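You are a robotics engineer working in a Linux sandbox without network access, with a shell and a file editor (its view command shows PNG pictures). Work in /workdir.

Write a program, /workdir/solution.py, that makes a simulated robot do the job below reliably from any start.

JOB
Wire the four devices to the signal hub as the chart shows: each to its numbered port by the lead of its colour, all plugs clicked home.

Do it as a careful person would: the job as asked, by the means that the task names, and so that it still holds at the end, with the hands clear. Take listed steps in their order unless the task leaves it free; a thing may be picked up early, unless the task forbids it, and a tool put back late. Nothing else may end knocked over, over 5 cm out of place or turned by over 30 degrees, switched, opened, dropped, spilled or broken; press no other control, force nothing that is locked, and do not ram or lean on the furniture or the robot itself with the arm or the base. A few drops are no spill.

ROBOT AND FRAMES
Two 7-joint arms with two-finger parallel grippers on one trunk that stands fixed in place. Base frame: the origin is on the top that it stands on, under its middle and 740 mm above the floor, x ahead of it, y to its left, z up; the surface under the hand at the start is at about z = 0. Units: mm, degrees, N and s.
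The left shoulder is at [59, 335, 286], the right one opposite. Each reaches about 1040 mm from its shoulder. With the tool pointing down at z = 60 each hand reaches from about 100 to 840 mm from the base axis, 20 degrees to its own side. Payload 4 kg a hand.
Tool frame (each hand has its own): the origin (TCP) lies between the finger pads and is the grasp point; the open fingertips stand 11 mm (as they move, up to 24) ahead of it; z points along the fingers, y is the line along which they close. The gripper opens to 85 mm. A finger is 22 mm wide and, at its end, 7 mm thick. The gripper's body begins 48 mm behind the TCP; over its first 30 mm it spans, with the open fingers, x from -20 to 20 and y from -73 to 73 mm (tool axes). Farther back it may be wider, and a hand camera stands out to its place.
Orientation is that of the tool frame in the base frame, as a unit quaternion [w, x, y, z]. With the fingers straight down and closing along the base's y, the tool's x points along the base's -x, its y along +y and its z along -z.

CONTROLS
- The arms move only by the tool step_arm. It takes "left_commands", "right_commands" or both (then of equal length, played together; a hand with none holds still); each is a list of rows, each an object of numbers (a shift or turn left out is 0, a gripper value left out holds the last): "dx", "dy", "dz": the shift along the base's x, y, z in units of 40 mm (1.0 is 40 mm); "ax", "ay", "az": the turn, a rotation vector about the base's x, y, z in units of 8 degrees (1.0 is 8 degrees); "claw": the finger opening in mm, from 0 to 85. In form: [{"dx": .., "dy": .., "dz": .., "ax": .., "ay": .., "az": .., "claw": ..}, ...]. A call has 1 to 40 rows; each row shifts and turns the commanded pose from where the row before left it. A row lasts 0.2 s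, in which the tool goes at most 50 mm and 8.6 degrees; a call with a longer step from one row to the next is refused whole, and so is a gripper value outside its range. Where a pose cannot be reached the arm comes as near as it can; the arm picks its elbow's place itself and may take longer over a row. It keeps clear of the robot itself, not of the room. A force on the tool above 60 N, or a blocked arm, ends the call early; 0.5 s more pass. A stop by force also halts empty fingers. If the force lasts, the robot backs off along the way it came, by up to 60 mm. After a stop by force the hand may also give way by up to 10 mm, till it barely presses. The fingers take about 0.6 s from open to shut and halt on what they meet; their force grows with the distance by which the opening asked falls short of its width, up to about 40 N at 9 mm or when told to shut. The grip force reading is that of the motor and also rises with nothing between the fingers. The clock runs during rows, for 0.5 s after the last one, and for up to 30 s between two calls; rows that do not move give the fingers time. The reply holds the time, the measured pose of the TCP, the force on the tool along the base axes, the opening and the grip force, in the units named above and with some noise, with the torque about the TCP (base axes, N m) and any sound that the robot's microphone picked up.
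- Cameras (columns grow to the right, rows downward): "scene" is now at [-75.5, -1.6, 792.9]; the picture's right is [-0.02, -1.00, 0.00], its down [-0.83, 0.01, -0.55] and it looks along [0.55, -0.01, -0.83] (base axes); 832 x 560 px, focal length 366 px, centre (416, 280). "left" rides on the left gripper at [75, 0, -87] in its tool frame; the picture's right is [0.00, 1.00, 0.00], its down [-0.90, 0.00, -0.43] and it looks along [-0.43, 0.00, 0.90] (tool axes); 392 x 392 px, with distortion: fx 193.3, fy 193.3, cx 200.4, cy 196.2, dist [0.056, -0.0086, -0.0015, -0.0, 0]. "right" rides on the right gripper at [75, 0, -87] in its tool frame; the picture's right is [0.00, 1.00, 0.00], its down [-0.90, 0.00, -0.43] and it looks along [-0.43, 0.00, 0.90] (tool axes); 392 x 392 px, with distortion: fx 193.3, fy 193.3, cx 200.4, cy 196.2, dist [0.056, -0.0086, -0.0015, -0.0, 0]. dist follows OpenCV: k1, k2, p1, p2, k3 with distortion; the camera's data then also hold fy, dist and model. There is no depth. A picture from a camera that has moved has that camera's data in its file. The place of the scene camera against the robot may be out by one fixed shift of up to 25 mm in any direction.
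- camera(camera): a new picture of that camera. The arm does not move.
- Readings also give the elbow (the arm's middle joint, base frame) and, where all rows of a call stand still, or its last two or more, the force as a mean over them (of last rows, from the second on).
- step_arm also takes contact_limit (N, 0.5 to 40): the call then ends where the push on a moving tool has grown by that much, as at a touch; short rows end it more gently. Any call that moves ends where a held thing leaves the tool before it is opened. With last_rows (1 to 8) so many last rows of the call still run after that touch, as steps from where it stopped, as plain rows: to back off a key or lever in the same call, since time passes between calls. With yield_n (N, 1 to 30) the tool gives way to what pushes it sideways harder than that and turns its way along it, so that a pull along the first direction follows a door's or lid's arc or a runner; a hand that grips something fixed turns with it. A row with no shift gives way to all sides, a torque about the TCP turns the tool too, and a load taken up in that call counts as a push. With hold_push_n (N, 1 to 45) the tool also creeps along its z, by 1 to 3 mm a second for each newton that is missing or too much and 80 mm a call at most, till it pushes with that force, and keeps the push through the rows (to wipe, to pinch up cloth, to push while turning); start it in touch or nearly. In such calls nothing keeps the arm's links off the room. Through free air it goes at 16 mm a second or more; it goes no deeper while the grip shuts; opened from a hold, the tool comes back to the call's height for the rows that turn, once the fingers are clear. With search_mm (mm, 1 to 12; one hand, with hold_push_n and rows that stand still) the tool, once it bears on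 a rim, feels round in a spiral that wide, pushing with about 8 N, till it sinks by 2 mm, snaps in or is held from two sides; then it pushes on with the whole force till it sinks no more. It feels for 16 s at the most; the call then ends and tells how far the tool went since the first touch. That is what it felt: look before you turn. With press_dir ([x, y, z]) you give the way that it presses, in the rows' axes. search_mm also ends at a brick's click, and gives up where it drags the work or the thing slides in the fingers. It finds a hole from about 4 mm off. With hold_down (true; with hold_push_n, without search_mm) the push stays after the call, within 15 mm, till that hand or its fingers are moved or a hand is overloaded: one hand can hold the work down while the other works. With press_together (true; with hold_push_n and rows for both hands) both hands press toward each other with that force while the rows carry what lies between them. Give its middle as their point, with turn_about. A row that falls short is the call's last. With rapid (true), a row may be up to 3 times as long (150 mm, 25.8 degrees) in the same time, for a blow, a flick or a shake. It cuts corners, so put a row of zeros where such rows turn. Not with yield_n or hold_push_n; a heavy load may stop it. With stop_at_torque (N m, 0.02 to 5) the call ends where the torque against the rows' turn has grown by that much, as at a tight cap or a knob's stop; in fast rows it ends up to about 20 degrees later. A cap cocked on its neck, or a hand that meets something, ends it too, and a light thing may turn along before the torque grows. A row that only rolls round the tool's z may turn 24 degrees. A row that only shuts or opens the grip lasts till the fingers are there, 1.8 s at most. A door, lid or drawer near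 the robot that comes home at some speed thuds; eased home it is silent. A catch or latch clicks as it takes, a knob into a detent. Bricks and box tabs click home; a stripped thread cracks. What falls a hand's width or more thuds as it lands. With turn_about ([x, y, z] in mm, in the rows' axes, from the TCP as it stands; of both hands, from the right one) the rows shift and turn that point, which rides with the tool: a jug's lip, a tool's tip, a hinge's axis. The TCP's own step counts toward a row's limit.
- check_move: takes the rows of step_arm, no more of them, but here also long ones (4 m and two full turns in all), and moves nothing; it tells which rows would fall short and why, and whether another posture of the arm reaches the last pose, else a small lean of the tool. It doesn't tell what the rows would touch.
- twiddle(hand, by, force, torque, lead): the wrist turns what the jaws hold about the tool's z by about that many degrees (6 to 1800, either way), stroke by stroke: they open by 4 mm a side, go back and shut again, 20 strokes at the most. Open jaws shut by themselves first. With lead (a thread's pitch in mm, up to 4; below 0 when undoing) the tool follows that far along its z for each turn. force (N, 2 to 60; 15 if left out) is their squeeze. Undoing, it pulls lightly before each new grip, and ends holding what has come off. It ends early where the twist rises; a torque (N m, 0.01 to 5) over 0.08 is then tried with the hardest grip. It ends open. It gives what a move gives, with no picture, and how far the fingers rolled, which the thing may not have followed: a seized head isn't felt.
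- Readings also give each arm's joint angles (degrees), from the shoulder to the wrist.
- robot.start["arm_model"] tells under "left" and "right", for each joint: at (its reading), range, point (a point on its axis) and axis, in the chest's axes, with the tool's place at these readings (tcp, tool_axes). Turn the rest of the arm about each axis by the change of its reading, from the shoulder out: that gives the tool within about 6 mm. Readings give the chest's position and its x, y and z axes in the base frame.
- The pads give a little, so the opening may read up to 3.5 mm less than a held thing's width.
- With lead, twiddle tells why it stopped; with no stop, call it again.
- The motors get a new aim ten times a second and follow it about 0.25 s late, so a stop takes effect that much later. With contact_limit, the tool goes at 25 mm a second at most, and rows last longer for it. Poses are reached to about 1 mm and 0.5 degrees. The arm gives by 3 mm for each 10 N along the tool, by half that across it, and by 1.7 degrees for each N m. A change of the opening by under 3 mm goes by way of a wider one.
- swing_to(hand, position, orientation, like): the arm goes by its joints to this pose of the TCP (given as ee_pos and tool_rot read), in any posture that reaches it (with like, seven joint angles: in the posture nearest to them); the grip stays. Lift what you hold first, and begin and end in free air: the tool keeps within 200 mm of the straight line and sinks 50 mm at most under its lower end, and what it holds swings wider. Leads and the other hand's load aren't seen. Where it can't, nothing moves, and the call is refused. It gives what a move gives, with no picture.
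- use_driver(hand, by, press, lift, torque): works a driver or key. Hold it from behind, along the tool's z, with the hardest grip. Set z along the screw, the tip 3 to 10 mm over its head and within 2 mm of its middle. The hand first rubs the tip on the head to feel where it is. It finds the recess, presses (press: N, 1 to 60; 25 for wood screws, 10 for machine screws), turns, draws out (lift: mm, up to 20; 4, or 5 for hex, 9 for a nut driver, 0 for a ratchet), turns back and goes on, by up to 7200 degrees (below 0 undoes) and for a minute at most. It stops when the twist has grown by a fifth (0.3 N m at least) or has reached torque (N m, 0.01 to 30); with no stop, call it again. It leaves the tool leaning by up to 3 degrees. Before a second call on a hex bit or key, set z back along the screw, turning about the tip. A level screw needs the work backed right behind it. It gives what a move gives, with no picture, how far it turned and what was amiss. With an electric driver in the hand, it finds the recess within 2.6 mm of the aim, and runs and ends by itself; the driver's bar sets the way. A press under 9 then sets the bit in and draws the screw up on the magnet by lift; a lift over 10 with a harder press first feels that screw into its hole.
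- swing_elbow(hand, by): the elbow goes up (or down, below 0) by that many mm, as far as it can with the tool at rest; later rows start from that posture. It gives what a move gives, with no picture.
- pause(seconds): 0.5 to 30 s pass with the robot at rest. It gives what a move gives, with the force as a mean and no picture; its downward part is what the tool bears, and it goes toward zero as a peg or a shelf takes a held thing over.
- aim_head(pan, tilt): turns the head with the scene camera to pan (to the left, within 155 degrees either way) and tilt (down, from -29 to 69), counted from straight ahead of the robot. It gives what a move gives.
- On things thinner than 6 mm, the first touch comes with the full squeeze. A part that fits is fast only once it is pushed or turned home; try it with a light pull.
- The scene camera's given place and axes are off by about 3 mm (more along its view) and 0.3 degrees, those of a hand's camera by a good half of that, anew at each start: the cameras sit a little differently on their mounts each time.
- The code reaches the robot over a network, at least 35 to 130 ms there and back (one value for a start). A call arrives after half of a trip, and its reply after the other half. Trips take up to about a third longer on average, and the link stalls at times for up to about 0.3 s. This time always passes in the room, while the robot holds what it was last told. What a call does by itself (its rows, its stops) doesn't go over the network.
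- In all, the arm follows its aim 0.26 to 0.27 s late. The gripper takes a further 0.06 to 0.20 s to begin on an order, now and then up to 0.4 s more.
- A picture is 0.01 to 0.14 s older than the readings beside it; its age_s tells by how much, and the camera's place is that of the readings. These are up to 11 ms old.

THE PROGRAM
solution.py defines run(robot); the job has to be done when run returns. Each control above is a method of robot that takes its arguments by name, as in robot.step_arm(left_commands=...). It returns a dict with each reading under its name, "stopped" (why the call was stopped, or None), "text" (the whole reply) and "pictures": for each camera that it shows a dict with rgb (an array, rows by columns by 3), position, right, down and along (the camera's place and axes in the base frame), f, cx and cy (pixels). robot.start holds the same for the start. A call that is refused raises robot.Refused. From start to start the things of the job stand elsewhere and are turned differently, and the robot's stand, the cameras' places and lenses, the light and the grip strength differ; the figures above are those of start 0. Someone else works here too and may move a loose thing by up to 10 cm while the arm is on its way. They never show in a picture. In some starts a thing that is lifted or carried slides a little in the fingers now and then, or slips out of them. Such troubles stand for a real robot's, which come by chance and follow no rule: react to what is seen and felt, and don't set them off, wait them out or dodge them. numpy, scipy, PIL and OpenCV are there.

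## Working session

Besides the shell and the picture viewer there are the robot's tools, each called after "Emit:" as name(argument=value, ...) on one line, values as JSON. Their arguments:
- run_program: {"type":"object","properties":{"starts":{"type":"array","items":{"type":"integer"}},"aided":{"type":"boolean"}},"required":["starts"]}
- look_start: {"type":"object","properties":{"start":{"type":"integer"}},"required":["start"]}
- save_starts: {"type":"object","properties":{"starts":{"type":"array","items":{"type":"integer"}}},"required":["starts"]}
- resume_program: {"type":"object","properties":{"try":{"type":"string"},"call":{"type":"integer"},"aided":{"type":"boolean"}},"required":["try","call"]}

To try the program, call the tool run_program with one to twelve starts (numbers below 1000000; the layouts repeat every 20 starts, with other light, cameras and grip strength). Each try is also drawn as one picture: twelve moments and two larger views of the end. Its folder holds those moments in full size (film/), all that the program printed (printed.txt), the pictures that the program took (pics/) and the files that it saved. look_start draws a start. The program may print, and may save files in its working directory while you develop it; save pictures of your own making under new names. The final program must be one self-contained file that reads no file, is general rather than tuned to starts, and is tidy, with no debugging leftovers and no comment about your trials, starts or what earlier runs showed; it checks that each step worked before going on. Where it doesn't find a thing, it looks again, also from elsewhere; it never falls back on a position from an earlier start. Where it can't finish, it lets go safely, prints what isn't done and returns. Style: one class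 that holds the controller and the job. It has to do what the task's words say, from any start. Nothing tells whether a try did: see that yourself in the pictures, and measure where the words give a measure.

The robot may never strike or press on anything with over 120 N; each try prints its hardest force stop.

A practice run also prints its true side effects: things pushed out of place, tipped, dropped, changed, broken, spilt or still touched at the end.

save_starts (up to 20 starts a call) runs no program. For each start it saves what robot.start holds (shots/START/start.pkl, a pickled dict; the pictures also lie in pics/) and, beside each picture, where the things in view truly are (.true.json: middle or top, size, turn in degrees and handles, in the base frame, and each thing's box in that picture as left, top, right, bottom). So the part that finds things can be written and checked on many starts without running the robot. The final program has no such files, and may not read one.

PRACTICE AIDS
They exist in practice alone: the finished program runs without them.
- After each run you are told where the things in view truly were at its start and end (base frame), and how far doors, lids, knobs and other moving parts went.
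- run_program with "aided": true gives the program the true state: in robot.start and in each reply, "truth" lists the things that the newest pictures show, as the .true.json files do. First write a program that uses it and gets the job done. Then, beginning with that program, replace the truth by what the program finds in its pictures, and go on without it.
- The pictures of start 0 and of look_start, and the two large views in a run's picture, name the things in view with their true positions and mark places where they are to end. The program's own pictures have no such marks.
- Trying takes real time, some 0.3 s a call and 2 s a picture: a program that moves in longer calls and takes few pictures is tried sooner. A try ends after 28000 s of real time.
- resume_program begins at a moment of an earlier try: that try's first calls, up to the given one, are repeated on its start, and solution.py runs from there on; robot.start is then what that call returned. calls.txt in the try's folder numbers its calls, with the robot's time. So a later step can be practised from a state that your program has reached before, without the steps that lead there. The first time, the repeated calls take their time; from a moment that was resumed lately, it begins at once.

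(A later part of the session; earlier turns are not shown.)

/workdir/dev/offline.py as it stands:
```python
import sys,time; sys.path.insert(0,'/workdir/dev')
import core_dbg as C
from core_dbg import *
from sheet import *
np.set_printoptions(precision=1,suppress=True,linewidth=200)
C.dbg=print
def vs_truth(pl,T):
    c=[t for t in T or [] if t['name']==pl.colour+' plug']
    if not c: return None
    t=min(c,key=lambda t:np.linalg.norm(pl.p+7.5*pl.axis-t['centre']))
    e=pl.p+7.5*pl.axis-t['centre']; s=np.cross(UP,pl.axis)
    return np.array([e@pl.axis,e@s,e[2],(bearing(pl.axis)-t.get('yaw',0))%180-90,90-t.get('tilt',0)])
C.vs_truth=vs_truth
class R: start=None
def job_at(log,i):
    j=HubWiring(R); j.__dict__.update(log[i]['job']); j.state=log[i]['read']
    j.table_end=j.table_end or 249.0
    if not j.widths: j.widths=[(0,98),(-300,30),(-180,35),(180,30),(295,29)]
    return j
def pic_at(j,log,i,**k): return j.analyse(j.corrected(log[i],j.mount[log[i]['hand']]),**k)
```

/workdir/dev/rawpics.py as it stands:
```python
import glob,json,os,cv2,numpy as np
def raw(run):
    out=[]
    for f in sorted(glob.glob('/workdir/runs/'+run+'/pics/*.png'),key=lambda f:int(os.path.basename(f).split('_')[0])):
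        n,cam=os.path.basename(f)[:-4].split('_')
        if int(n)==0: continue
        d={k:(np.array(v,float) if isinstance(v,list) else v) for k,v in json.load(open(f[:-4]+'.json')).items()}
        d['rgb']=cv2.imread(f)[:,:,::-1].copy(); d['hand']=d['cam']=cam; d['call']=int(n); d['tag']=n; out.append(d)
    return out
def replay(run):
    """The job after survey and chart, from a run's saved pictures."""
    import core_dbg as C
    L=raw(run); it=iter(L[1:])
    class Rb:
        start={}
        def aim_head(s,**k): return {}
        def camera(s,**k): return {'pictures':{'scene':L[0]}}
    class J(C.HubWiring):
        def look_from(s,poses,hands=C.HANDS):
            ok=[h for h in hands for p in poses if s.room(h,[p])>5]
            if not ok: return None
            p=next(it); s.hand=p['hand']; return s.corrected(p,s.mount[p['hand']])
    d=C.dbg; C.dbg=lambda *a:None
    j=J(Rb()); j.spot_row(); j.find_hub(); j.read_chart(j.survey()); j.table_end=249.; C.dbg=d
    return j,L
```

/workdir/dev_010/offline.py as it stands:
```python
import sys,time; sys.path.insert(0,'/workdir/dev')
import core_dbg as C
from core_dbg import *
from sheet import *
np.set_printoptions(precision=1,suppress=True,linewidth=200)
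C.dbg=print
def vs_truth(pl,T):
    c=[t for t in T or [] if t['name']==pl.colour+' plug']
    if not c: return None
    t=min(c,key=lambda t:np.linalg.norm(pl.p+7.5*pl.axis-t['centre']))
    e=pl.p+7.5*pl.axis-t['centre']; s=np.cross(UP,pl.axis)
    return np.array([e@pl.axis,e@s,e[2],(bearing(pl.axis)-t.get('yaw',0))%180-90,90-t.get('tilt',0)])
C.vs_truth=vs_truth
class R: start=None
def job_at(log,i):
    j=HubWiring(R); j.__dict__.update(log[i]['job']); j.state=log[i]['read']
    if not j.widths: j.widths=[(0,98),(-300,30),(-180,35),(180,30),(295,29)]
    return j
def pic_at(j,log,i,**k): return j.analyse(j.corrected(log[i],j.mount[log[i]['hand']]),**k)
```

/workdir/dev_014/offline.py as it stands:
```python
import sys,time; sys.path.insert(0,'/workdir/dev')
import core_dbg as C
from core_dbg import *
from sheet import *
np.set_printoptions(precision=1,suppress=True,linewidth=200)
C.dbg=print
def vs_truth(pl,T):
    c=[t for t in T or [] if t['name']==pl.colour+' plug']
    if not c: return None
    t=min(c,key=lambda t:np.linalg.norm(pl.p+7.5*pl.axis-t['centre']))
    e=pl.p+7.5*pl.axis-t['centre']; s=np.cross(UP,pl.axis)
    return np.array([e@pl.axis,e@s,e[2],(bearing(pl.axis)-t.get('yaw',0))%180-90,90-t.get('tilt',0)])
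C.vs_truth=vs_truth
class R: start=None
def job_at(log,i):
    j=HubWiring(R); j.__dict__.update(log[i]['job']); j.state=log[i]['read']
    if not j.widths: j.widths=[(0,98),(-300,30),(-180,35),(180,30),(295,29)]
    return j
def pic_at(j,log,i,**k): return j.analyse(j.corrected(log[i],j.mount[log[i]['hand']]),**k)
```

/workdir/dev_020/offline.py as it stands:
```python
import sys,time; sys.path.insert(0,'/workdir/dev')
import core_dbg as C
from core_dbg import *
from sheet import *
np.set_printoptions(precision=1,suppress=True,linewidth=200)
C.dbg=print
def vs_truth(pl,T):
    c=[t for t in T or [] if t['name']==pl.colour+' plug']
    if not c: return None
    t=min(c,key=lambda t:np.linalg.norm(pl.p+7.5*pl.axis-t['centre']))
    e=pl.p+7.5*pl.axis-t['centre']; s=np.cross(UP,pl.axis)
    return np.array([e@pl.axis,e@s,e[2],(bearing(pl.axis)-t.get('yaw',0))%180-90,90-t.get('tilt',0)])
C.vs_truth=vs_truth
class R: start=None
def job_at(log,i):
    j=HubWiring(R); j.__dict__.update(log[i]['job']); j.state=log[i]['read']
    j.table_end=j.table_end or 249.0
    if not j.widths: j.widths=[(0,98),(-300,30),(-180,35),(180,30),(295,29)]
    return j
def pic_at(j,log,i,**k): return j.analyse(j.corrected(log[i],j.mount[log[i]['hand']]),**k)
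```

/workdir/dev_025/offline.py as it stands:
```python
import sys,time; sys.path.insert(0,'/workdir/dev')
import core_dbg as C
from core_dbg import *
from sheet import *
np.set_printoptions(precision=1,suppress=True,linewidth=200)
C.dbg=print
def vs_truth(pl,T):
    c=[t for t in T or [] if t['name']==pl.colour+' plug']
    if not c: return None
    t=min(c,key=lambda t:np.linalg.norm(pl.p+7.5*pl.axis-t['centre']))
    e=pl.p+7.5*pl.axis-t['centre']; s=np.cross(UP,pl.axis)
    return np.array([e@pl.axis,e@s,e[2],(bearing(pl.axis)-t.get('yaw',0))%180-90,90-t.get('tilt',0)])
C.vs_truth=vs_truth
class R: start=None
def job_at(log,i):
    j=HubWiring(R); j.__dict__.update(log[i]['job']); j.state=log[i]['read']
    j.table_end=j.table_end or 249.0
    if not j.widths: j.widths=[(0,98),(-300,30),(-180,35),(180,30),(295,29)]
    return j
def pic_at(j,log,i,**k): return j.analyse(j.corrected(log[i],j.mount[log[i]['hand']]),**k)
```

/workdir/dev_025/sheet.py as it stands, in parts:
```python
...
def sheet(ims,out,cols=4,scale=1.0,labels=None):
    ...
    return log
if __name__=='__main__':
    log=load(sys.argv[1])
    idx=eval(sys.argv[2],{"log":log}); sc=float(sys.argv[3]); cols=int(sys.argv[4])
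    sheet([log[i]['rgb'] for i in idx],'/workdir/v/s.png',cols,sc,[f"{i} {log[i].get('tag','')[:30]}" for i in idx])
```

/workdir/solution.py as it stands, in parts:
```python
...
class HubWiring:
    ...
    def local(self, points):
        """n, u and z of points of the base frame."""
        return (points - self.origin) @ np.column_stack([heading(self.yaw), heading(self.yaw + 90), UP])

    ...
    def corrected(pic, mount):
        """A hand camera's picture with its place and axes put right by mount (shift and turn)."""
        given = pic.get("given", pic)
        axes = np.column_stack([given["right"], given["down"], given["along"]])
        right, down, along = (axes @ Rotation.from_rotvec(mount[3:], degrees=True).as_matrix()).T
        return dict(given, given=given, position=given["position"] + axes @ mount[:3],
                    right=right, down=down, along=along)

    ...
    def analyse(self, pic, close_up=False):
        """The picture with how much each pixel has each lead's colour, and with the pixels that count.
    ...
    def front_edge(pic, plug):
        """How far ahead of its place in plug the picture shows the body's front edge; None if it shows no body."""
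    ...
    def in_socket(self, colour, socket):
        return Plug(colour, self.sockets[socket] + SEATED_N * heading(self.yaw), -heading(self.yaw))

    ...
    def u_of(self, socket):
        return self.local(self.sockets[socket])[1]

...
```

Emit:
run_program(starts=[91010,91111,91212,91313,91414,91515,91616,91717,91818,91919])

```text
start 91010: the program ran to its end; ended at 471 s after 224 calls; force stops 0; side effects: none; picture: runs/036_start91010/film.png
truly, at the start (base frame, mm): yellow lead middle [515.0, -137.0, 3.0]; yellow plug middle [474.0, -12.0, 8.0], turned 175.0 degrees; yellow plug middle [515.0, -16.0, 8.0], turned 175.0 degrees; green lead middle [502.0, -299.0, 3.0]; green plug middle [456.0, -179.0, 8.0], turned 12.0 degrees; green plug middle [497.0, -170.0, 8.0], turned -163.0 degrees; blue lead middle [624.0, 230.0, 3.0]; blue plug middle [570.0, 113.0, 8.0], turned 165.0 degrees; blue plug middle [610.0, 102.0, 8.0], turned 165.0 degrees; red lead middle [548.0, 222.0, 3.0]; red plug middle [463.0, 125.0, 8.0], turned 148.0 degrees; red plug middle [498.0, 103.0, 8.0], turned -32.0 degrees; wiring chart middle [202.0, 0.0, 133.0], turned 87.0 degrees
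truly, at the end (base frame, mm): yellow lead middle [537.0, -111.0, 23.0]; yellow plug middle [415.0, -180.0, 45.0], turned -95.0 degrees; yellow plug middle [415.0, -68.0, 46.0], turned 105.0 degrees; green lead middle [504.0, -138.0, 31.0]; green plug middle [415.0, -300.0, 45.0], turned 81.0 degrees; green plug middle [415.0, 22.0, 46.0], turned 97.0 degrees; blue lead middle [530.0, 81.0, 25.0]; blue plug middle [415.0, 180.0, 45.0], turned 88.0 degrees; blue plug middle [415.0, -22.0, 46.0], turned 84.0 degrees; red lead middle [526.0, 183.0, 23.0]; red plug middle [414.0, 295.0, 45.0], turned 91.0 degrees; red plug middle [415.0, 68.0, 45.0], turned 91.0 degrees
All four devices are wired as the chart shows.

start 91111: the program ran to its end; ended at 579 s after 272 calls; force stops 0; side effects: none; picture: runs/036_start91111/film.png
truly, at the start (base frame, mm): yellow lead middle [590.0, -298.0, 3.0]; yellow plug middle [540.0, -179.0, 8.0], turned -166.0 degrees; yellow plug middle [580.0, -169.0, 8.0], turned -166.0 degrees; green lead middle [431.0, -280.0, 3.0]; green plug middle [445.0, -149.0, 8.0], turned -27.0 degrees; green plug middle [482.0, -168.0, 8.0], turned -27.0 degrees; blue lead middle [549.0, 145.0, 3.0]; blue plug middle [543.0, 14.0, 8.0], turned 14.0 degrees; blue plug middle [584.0, 25.0, 8.0], turned 14.0 degrees; red lead middle [486.0, 260.0, 3.0]; red plug middle [476.0, 132.0, 8.0], turned -175.0 degrees; red plug middle [518.0, 135.0, 8.0], turned 5.0 degrees; wiring chart middle [169.0, -36.0, 133.0], turned 87.0 degrees
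truly, at the end (base frame, mm): yellow lead middle [538.0, -128.0, 23.0]; yellow plug middle [415.0, -180.0, 45.0], turned 88.0 degrees; yellow plug middle [415.0, -68.0, 46.0], turned 102.0 degrees; green lead middle [504.0, -138.0, 32.0]; green plug middle [415.0, -300.0, 45.0], turned 89.0 degrees; green plug middle [415.0, 22.0, 45.0], turned 91.0 degrees; blue lead middle [529.0, 76.0, 22.0]; blue plug middle [415.0, 180.0, 46.0], turned 77.0 degrees; blue plug middle [415.0, -22.0, 45.0], turned 78.0 degrees; red lead middle [526.0, 182.0, 23.0]; red plug middle [415.0, 295.0, 45.0], turned -86.0 degrees; red plug middle [415.0, 68.0, 45.0], turned 86.0 degrees
All four devices are wired as the chart shows.

start 91212: the program ran to its end; ended at 464 s after 216 calls; force stops 0; side effects: none; picture: runs/036_start91212/film.png
truly, at the start (base frame, mm): yellow lead middle [635.0, -37.0, 3.0]; yellow plug middle [535.0, 46.0, 8.0], turned -139.0 degrees; yellow plug middle [567.0, 73.0, 8.0], turned -139.0 degrees; green lead middle [554.0, -88.0, 3.0]; green plug middle [441.0, -25.0, 8.0], turned 52.0 degrees; green plug middle [467.0, 8.0, 8.0], turned 52.0 degrees; blue lead middle [348.0, 305.0, 3.0]; blue plug middle [399.0, 185.0, 8.0], turned 36.0 degrees; blue plug middle [436.0, 212.0, 8.0], turned -145.0 degrees; red lead middle [373.0, 196.0, 4.0]; red plug middle [452.0, 83.0, 8.0], turned 42.0 degrees; red plug middle [479.0, 134.0, 8.0], turned 44.0 degrees; wiring chart middle [286.0, -237.0, 133.0], turned 140.0 degrees
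truly, at the end (base frame, mm): yellow lead middle [541.0, 9.0, 24.0]; yellow plug middle [491.0, -117.0, 45.0], turned 131.0 degrees; yellow plug middle [412.0, -38.0, 45.0], turned 134.0 degrees; green lead middle [523.0, -25.0, 24.0]; green plug middle [576.0, -201.0, 45.0], turned -45.0 degrees; green plug middle [348.0, 26.0, 45.0], turned -47.0 degrees; blue lead middle [390.0, 148.0, 24.0]; blue plug middle [237.0, 137.0, 45.0], turned 132.0 degrees; blue plug middle [380.0, -5.0, 46.0], turned 126.0 degrees; red lead middle [311.0, 219.0, 26.0]; red plug middle [155.0, 219.0, 45.0], turned -47.0 degrees; red plug middle [316.0, 58.0, 46.0], turned 125.0 degrees
All four devices are wired as the chart shows.

start 91313: the program ran to its end; ended at 516 s after 232 calls; force stops 0; side effects: none; picture: runs/036_start91313/film.png
truly, at the start (base frame, mm): yellow lead middle [598.0, -9.0, 3.0]; yellow plug middle [497.0, 71.0, 8.0], turned -138.0 degrees; yellow plug middle [528.0, 99.0, 8.0], turned -138.0 degrees; green lead middle [465.0, -48.0, 3.0]; green plug middle [388.0, 58.0, 8.0], turned 23.0 degrees; green plug middle [427.0, 74.0, 8.0], turned 23.0 degrees; blue lead middle [258.0, 253.0, 5.0]; blue plug middle [379.0, 198.0, 8.0], turned 72.0 degrees; blue plug middle [382.0, 242.0, 8.0], turned 72.0 degrees; red lead middle [222.0, 234.0, 4.0]; red plug middle [300.0, 132.0, 8.0], turned 47.0 degrees; red plug middle [329.0, 159.0, 8.0], turned 54.0 degrees; wiring chart middle [254.0, -205.0, 133.0], turned 127.0 degrees
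truly, at the end (base frame, mm): yellow lead middle [540.0, 10.0, 24.0]; yellow plug middle [491.0, -117.0, 45.0], turned -43.0 degrees; yellow plug middle [412.0, -37.0, 46.0], turned -166.0 degrees; green lead middle [523.0, -25.0, 25.0]; green plug middle [576.0, -201.0, 45.0], turned -49.0 degrees; green plug middle [348.0, 26.0, 45.0], turned -50.0 degrees; blue lead middle [384.0, 147.0, 27.0]; blue plug middle [237.0, 138.0, 45.0], turned 118.0 degrees; blue plug middle [380.0, -5.0, 45.0], turned 134.0 degrees; red lead middle [316.0, 216.0, 28.0]; red plug middle [155.0, 219.0, 45.0], turned -46.0 degrees; red plug middle [316.0, 58.0, 46.0], turned 122.0 degrees
All four devices are wired as the chart shows.

start 91414: the program ran to its end; ended at 576 s after 259 calls; force stops 0; side effects: none; picture: runs/036_start91414/film.png
truly, at the start (base frame, mm): yellow lead middle [360.0, -279.0, 3.0]; yellow plug middle [413.0, -160.0, 8.0], turned 147.0 degrees; yellow plug middle [448.0, -184.0, 8.0], turned 147.0 degrees; green lead middle [399.0, -83.0, 3.0]; green plug middle [498.0, 0.0, 8.0], turned -60.0 degrees; green plug middle [519.0, -36.0, 8.0], turned -60.0 degrees; blue lead middle [732.0, 186.0, 5.0]; blue plug middle [657.0, 81.0, 8.0], turned 138.0 degrees; blue plug middle [694.0, 63.0, 8.0], turned 152.0 degrees; red lead middle [666.0, 164.0, 3.0]; red plug middle [540.0, 138.0, 8.0], turned -69.0 degrees; red plug middle [555.0, 98.0, 8.0], turned -72.0 degrees; wiring chart middle [297.0, 274.0, 133.0], turned 53.0 degrees
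truly, at the end (base frame, mm): yellow lead middle [433.0, -117.0, 23.0]; yellow plug middle [307.0, -67.0, 45.0], turned 42.0 degrees; yellow plug middle [387.0, 13.0, 45.0], turned 40.0 degrees; green lead middle [399.0, -101.0, 25.0]; green plug middle [451.0, 76.0, 46.0], turned 50.0 degrees; blue lead middle [573.0, 36.0, 23.0]; blue plug middle [562.0, 188.0, 45.0], turned 43.0 degrees; blue plug middle [419.0, 44.0, 46.0], turned 39.0 degrees; red lead middle [641.0, 108.0, 25.0]; red plug middle [643.0, 268.0, 45.0], turned -130.0 degrees; red plug middle [482.0, 108.0, 45.0], turned 26.0 degrees; wiring chart middle [297.0, 274.0, 133.0], turned 53.0 degrees
All four devices are wired as the chart shows.

start 91515: the program ran to its end; ended at 483 s after 230 calls; force stops 0; side effects: none; picture: runs/036_start91515/film.png
truly, at the start (base frame, mm): yellow lead middle [638.0, -274.0, 1.0]; yellow plug middle [571.0, -164.0, 8.0], turned 23.0 degrees; yellow plug middle [610.0, -147.0, 8.0], turned 23.0 degrees; green lead middle [494.0, -247.0, 3.0]; green plug middle [467.0, -120.0, 8.0], turned 3.0 degrees; green plug middle [509.0, -118.0, 8.0], turned 3.0 degrees; blue lead middle [600.0, 170.0, 3.0]; blue plug middle [581.0, 42.0, 8.0], turned 1.0 degrees; blue plug middle [623.0, 43.0, 8.0], turned 0.0 degrees; red lead middle [529.0, 145.0, 3.0]; red plug middle [490.0, 23.0, 8.0], turned 172.0 degrees; red plug middle [531.0, 16.0, 8.0], turned -9.0 degrees; wiring chart middle [173.0, 39.0, 133.0], turned 85.0 degrees
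truly, at the end (base frame, mm): yellow lead middle [539.0, -226.0, 25.0]; yellow plug middle [415.0, -280.0, 45.0], turned 92.0 degrees; yellow plug middle [415.0, -168.0, 46.0], turned 96.0 degrees; green lead middle [503.0, -238.0, 25.0]; green plug middle [415.0, -400.0, 46.0], turned -99.0 degrees; green plug middle [415.0, -78.0, 45.0], turned 105.0 degrees; blue lead middle [530.0, -19.0, 25.0]; blue plug middle [415.0, 80.0, 45.0], turned 87.0 degrees; blue plug middle [415.0, -122.0, 46.0], turned 79.0 degrees; red lead middle [526.0, 83.0, 23.0]; red plug middle [415.0, -32.0, 45.0], turned 91.0 degrees
All four devices are wired as the chart shows.

start 91616: the program ran to its end; ended at 532 s after 255 calls; force stops 0; side effects: none; picture: runs/036_start91616/film.png
truly, at the start (base frame, mm): yellow lead middle [571.0, -124.0, 3.0]; yellow plug middle [497.0, -18.0, 8.0], turned -154.0 degrees; yellow plug middle [535.0, 0.0, 8.0], turned -154.0 degrees; green lead middle [429.0, -280.0, 3.0]; green plug middle [448.0, -150.0, 8.0], turned -34.0 degrees; green plug middle [483.0, -173.0, 8.0], turned -34.0 degrees; blue lead middle [559.0, 205.0, 3.0]; blue plug middle [551.0, 76.0, 8.0], turned -2.0 degrees; blue plug middle [593.0, 81.0, 8.0], turned 8.0 degrees; red lead middle [494.0, 274.0, 3.0]; red plug middle [456.0, 150.0, 8.0], turned 171.0 degrees; red plug middle [496.0, 146.0, 8.0], turned -7.0 degrees; wiring chart middle [188.0, 18.0, 133.0], turned 95.0 degrees
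truly, at the end (base frame, mm): yellow lead middle [538.0, -126.0, 22.0]; yellow plug middle [415.0, -180.0, 45.0], turned 86.0 degrees; yellow plug middle [415.0, -68.0, 46.0], turned 96.0 degrees; green lead middle [504.0, -138.0, 31.0]; green plug middle [415.0, -300.0, 45.0], turned 91.0 degrees; green plug middle [415.0, 22.0, 45.0], turned 88.0 degrees; blue lead middle [530.0, 81.0, 24.0]; blue plug middle [415.0, 180.0, 45.0], turned 94.0 degrees; blue plug middle [415.0, -22.0, 45.0], turned 93.0 degrees; red lead middle [526.0, 182.0, 23.0]; red plug middle [415.0, 295.0, 45.0], turned -91.0 degrees; red plug middle [415.0, 68.0, 45.0], turned -91.0 degrees
All four devices are wired as the chart shows.

start 91717: the program ran to its end; ended at 521 s after 242 calls; force stops 0; side effects: none; picture: runs/036_start91717/film.png
truly, at the start (base frame, mm): yellow lead middle [552.0, -178.0, 4.0]; yellow plug middle [572.0, -51.0, 8.0], turned -15.0 degrees; yellow plug middle [613.0, -64.0, 8.0], turned -16.0 degrees; green lead middle [529.0, -192.0, 6.0]; green plug middle [471.0, -65.0, 8.0], turned 18.0 degrees; green plug middle [522.0, -73.0, 8.0], turned 43.0 degrees; blue lead middle [523.0, 145.0, 3.0]; blue plug middle [514.0, 15.0, 8.0], turned 29.0 degrees; blue plug middle [551.0, 36.0, 8.0], turned 29.0 degrees; red lead middle [490.0, 333.0, 3.0]; red plug middle [464.0, 206.0, 8.0], turned 178.0 degrees; red plug middle [506.0, 205.0, 8.0], turned -2.0 degrees; wiring chart middle [193.0, -14.0, 133.0], turned 81.0 degrees
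truly, at the end (base frame, mm): yellow lead middle [520.0, -119.0, 24.0]; yellow plug middle [415.0, -130.0, 46.0], turned 94.0 degrees; yellow plug middle [415.0, -18.0, 45.0], turned 91.0 degrees; green lead middle [474.0, -103.0, 35.0]; green plug middle [415.0, -250.0, 45.0], turned 89.0 degrees; green plug middle [415.0, 73.0, 45.0], turned 93.0 degrees; blue lead middle [527.0, 116.0, 24.0]; blue plug middle [415.0, 28.0, 45.0], turned 85.0 degrees; red lead middle [524.0, 229.0, 25.0]; red plug middle [415.0, 345.0, 45.0], turned -88.0 degrees; red plug middle [415.0, 118.0, 45.0], turned 77.0 degrees
All four devices are wired as the chart shows.

start 91818: the program ran to its end; ended at 666 s after 307 calls; force stops 0; side effects: none; picture: runs/036_start91818/film.png
truly, at the start (base frame, mm): yellow lead middle [605.0, -48.0, 3.0]; yellow plug middle [487.0, 6.0, 8.0], turned -124.0 degrees; yellow plug middle [511.0, 40.0, 8.0], turned -124.0 degrees; green lead middle [638.0, -180.0, 3.0]; green plug middle [542.0, -93.0, 8.0], turned 39.0 degrees; green plug middle [574.0, -68.0, 8.0], turned 40.0 degrees; blue lead middle [432.0, 231.0, 3.0]; blue plug middle [471.0, 108.0, 8.0], turned 27.0 degrees; blue plug middle [508.0, 127.0, 8.0], turned -153.0 degrees; red lead middle [229.0, 159.0, 3.0]; red plug middle [334.0, 80.0, 8.0], turned -104.0 degrees; red plug middle [344.0, 120.0, 8.0], turned 76.0 degrees; wiring chart middle [228.0, -185.0, 133.0], turned 129.0 degrees
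truly, at the end (base frame, mm): yellow lead middle [609.0, -60.0, 21.0]; yellow plug middle [562.0, -188.0, 45.0], turned -44.0 degrees; yellow plug middle [482.0, -108.0, 45.0], turned 131.0 degrees; green lead middle [593.0, -98.0, 33.0]; green plug middle [646.0, -272.0, 45.0], turned 136.0 degrees; green plug middle [419.0, -44.0, 45.0], turned 140.0 degrees; blue lead middle [460.0, 77.0, 24.0]; blue plug middle [307.0, 67.0, 45.0], turned 130.0 degrees; blue plug middle [451.0, -76.0, 46.0], turned 126.0 degrees; red lead middle [389.0, 140.0, 25.0]; red plug middle [226.0, 148.0, 45.0], turned 134.0 degrees; red plug middle [387.0, -13.0, 45.0], turned 137.0 degrees
All four devices are wired as the chart shows.

start 91919: the program ran to its end; ended at 426 s after 200 calls; force stops 0; side effects: none; picture: runs/036_start91919/film.png
truly, at the start (base frame, mm): yellow lead middle [559.0, -30.0, 3.0]; yellow plug middle [505.0, 88.0, 8.0], turned -166.0 degrees; yellow plug middle [546.0, 98.0, 8.0], turned -166.0 degrees; green lead middle [548.0, -153.0, 3.0]; green plug middle [478.0, -45.0, 8.0], turned 25.0 degrees; green plug middle [515.0, -28.0, 8.0], turned 18.0 degrees; blue lead middle [638.0, 297.0, 1.0]; blue plug middle [559.0, 195.0, 8.0], turned 151.0 degrees; blue plug middle [596.0, 175.0, 8.0], turned 151.0 degrees; red lead middle [502.0, 337.0, 3.0]; red plug middle [449.0, 220.0, 8.0], turned 165.0 degrees; red plug middle [489.0, 209.0, 8.0], turned -15.0 degrees; wiring chart middle [163.0, -19.0, 133.0], turned 91.0 degrees
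truly, at the end (base frame, mm): yellow lead middle [539.0, -25.0, 24.0]; yellow plug middle [415.0, -79.0, 46.0], turned -104.0 degrees; yellow plug middle [415.0, 32.0, 45.0], turned 93.0 degrees; green lead middle [502.0, -39.0, 24.0]; green plug middle [415.0, -200.0, 45.0], turned 82.0 degrees; green plug middle [415.0, 122.0, 45.0], turned 104.0 degrees; blue lead middle [530.0, 181.0, 24.0]; blue plug middle [415.0, 280.0, 46.0], turned 85.0 degrees; blue plug middle [415.0, 78.0, 46.0], turned 85.0 degrees; red lead middle [526.0, 281.0, 24.0]; red plug middle [415.0, 395.0, 46.0], turned -81.0 degrees; red plug middle [414.0, 168.0, 45.0], turned 91.0 degrees
All four devices are wired as the chart shows.
```

```bash
cd /workdir; cmp solution.py dev/final_035.py && cmp solution.py runs/036_start91919/solution.py && echo "same file"; cat > /tmp/e26.py <<'EOF'
import sys,os; sys.path.insert(0,'/workdir/dev')
from offline import *
from rawpics import replay
from multiprocessing import Pool
def one(run):
    j,L=replay(run); holds=[]; looks=0; checks=[]; i=10
    while i<len(L):
        p=L[i]; n,u,z=j.local(p['position'])
        if z<200:
            t=j.local(p['position']+150*p['along'])
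            k=min(range(8),key=lambda k:abs(j.u_of(k)-t[1]))
            if abs(j.u_of(k)-t[1])<6 and 35<t[0]<62 and z>105: holds.append(round(j.u_of(k)))
            else: looks+=1
        elif len(L[i:i+3])==3 and abs(z-335)<20 and all(abs(q['along'][2]+0.903)<0.01 for q in L[i:i+3]):
            pics=[j.analyse(j.corrected(q,j.mount[q['hand']]),close_up=True) for q in L[i:i+3]]
            homes={s:j.in_socket(c,s) for c,e in j.wiring.items() for s in e}
            checks.append([j.front_edge(min(pics,key=lambda q:np.linalg.norm(q['position']-h.p)),h) for k,h in sorted(homes.items())]); i+=2
        i+=1
    return f"{run[9:]} approaches {looks} at-socket {len(holds)} repeats {sorted({h for h in holds if holds.count(h)>1})} checks {len(checks)} last {[None if e is None else float(e) for e in checks[-1]]}"
if __name__=='__main__':
    with Pool(2) as P: print('\n'.join(P.map(one,sorted(os.path.basename(p) for p in glob.glob('/workdir/runs/03[56]_*')))))
    ims=[];lab=[]
    for run in ('036_start91414','036_start91515','036_start91717'):
        j,L=replay(run)
        for p in sorted(L[-3:],key=lambda p:-j.local(p['position'])[1]): ims.append(p['rgb'][20:220]); lab.append(run[9:])
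    sheet(ims,'/workdir/v/s.png',3,1.35,lab)
EOF
python3 /tmp/e26.py; cat runs/03[56]_*/printed.txt | sort | uniq -c
```

```text
same file
90000 approaches 9 at-socket 8 repeats [] checks 1 last [0.5, 0.25, 0.25, 0.25, -0.25, -0.25, -0.25, 0.75]
90101 approaches 9 at-socket 8 repeats [] checks 1 last [1.25, 0.5, 0.5, 0.75, 1.75, 0.25, 1.25, 0.5]
90202 approaches 8 at-socket 8 repeats [] checks 1 last [1.5, 0.5, 0.75, 1.0, 0.0, 0.75, 0.75, 0.25]
90303 approaches 8 at-socket 8 repeats [] checks 2 last [2.25, 1.25, 1.25, 1.5, 1.75, 2.5, 1.75, -0.25]
90404 approaches 9 at-socket 8 repeats [] checks 1 last [0.0, -0.5, -0.75, 0.5, -0.75, 1.25, 1.0, -0.5]
90505 approaches 8 at-socket 8 repeats [] checks 2 last [0.5, 0.5, 0.5, 0.75, 1.25, 0.5, 0.0, 0.5]
90606 approaches 9 at-socket 8 repeats [] checks 1 last [1.25, 0.75, 1.0, 1.75, 1.5, 1.5, 1.25, 0.5]
90707 approaches 10 at-socket 8 repeats [] checks 1 last [1.0, 0.5, 0.5, 1.0, 1.75, 0.0, 0.5, -0.25]
90808 approaches 12 at-socket 7 repeats [] checks 1 last [1.0, 1.0, 0.5, 1.25, 0.75, -0.25, 1.25, 0.0]
90909 approaches 14 at-socket 10 repeats [-300, -68] checks 3 last [0.75, 0.25, 0.0, 0.75, 0.75, 1.5, 0.5, 1.25]
91010 approaches 10 at-socket 7 repeats [] checks 1 last [1.0, 0.25, 0.25, 0.75, 1.25, 1.0, 0.5, -0.25]
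91111 approaches 12 at-socket 7 repeats [] checks 2 last [2.0, 1.0, 1.25, 1.75, 1.0, 0.0, 1.75, 0.5]
91212 approaches 8 at-socket 8 repeats [] checks 1 last [0.25, 0.25, 0.0, 0.5, 1.25, -0.25, 1.75, 0.5]
91313 approaches 9 at-socket 8 repeats [] checks 1 last [1.25, 1.75, 1.5, 1.5, 2.0, 1.5, 1.25, 1.75]
91414 approaches 10 at-socket 9 repeats [295] checks 2 last [0.5, 0.25, 0.25, 1.0, 1.75, 0.0, 1.75, 1.25]
91515 approaches 9 at-socket 8 repeats [] checks 2 last [0.5, -0.5, 0.0, 0.25, 0.75, -1.5, 0.75, -0.25]
91616 approaches 11 at-socket 8 repeats [] checks 1 last [1.5, 0.5, 0.75, 1.5, 0.25, 0.75, 1.25, 2.25]
91717 approaches 10 at-socket 8 repeats [] checks 2 last [1.0, 0.75, 0.5, 1.25, 1.25, 0.75, 2.0, 0.5]
91818 approaches 12 at-socket 10 repeats [-300] checks 3 last [0.75, 0.0, 0.5, 1.0, 0.75, 0.0, 1.0, 0.25]
91919 approaches 8 at-socket 8 repeats [] checks 1 last [1.5, 0.75, 1.0, 1.75, 0.0, 1.25, 2.0, 0.5]
     20 All four devices are wired as the chart shows.
```

View /workdir/v/s.png

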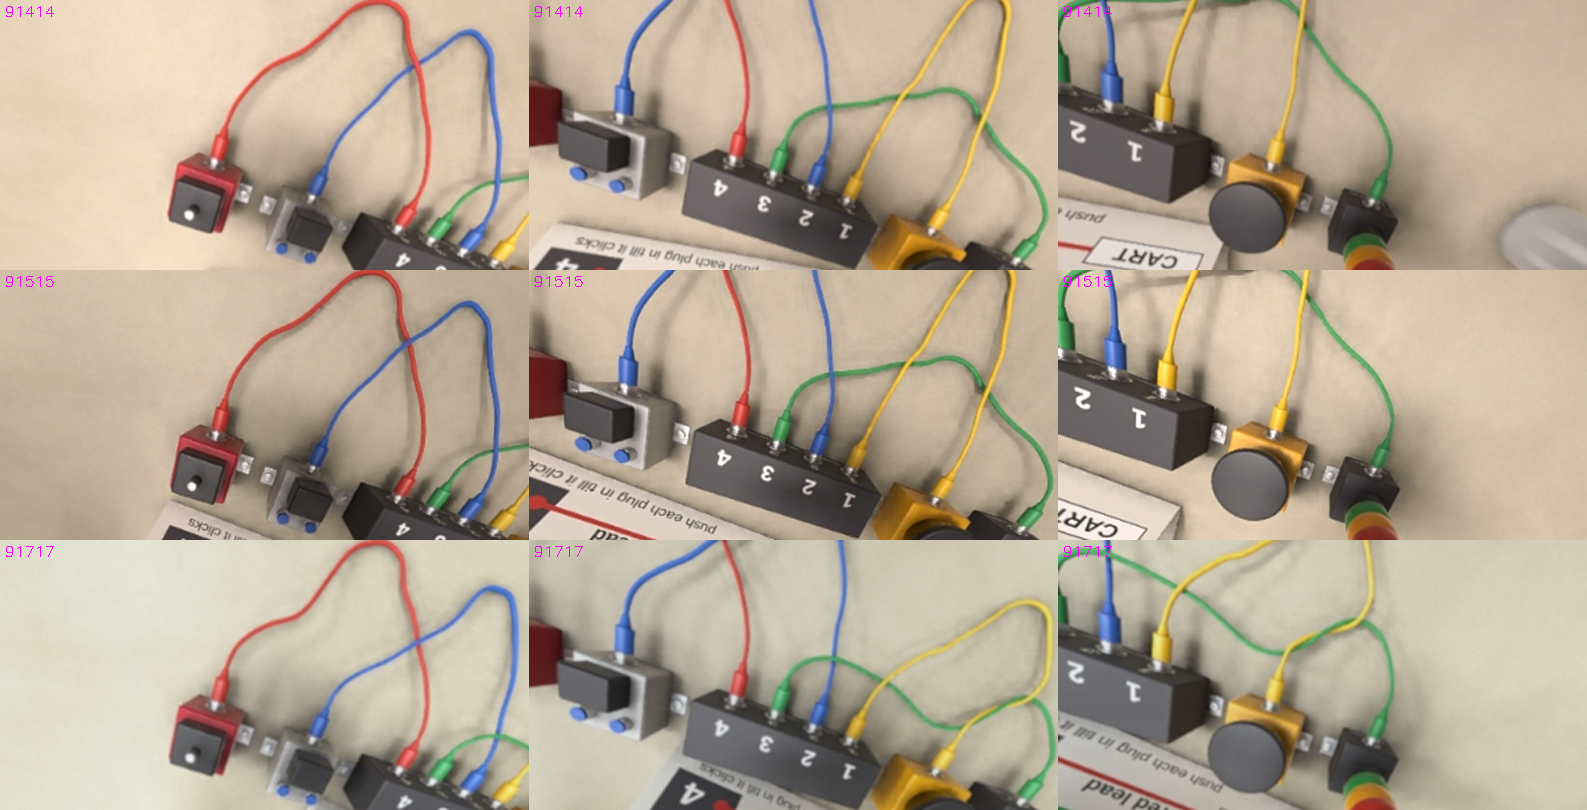

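```bash
cd /workdir && cmp solution.py dev/final_035.py && echo same && python3 -c "import ast;t=ast.parse(open('solution.py').read());print([(type(n).__name__,n.name) for n in t.body if isinstance(n,(ast.ClassDef,ast.FunctionDef))])" && wc -l solution.py && grep -nE "open\(|pickle|truth|dbg|imwrite|\.save\(" solution.py | head
```

```text
same
[('FunctionDef', 'wrap'), ('FunctionDef', 'unit'), ('FunctionDef', 'heading'), ('FunctionDef', 'bearing'), ('FunctionDef', 'tool_axes'), ('FunctionDef', 'project'), ('FunctionDef', 'sight_lines'), ('FunctionDef', 'at_height'), ('FunctionDef', 'plane_grid'), ('FunctionDef', 'sample'), ('FunctionDef', 'disc'), ('FunctionDef', 'pointing'), ('FunctionDef', 'pitch_of'), ('FunctionDef', 'side_of'), ('FunctionDef', 'outline'), ('FunctionDef', 'outline_distance'), ('ClassDef', 'HubWiring'), ('FunctionDef', 'run')]
1570 solution.py
```

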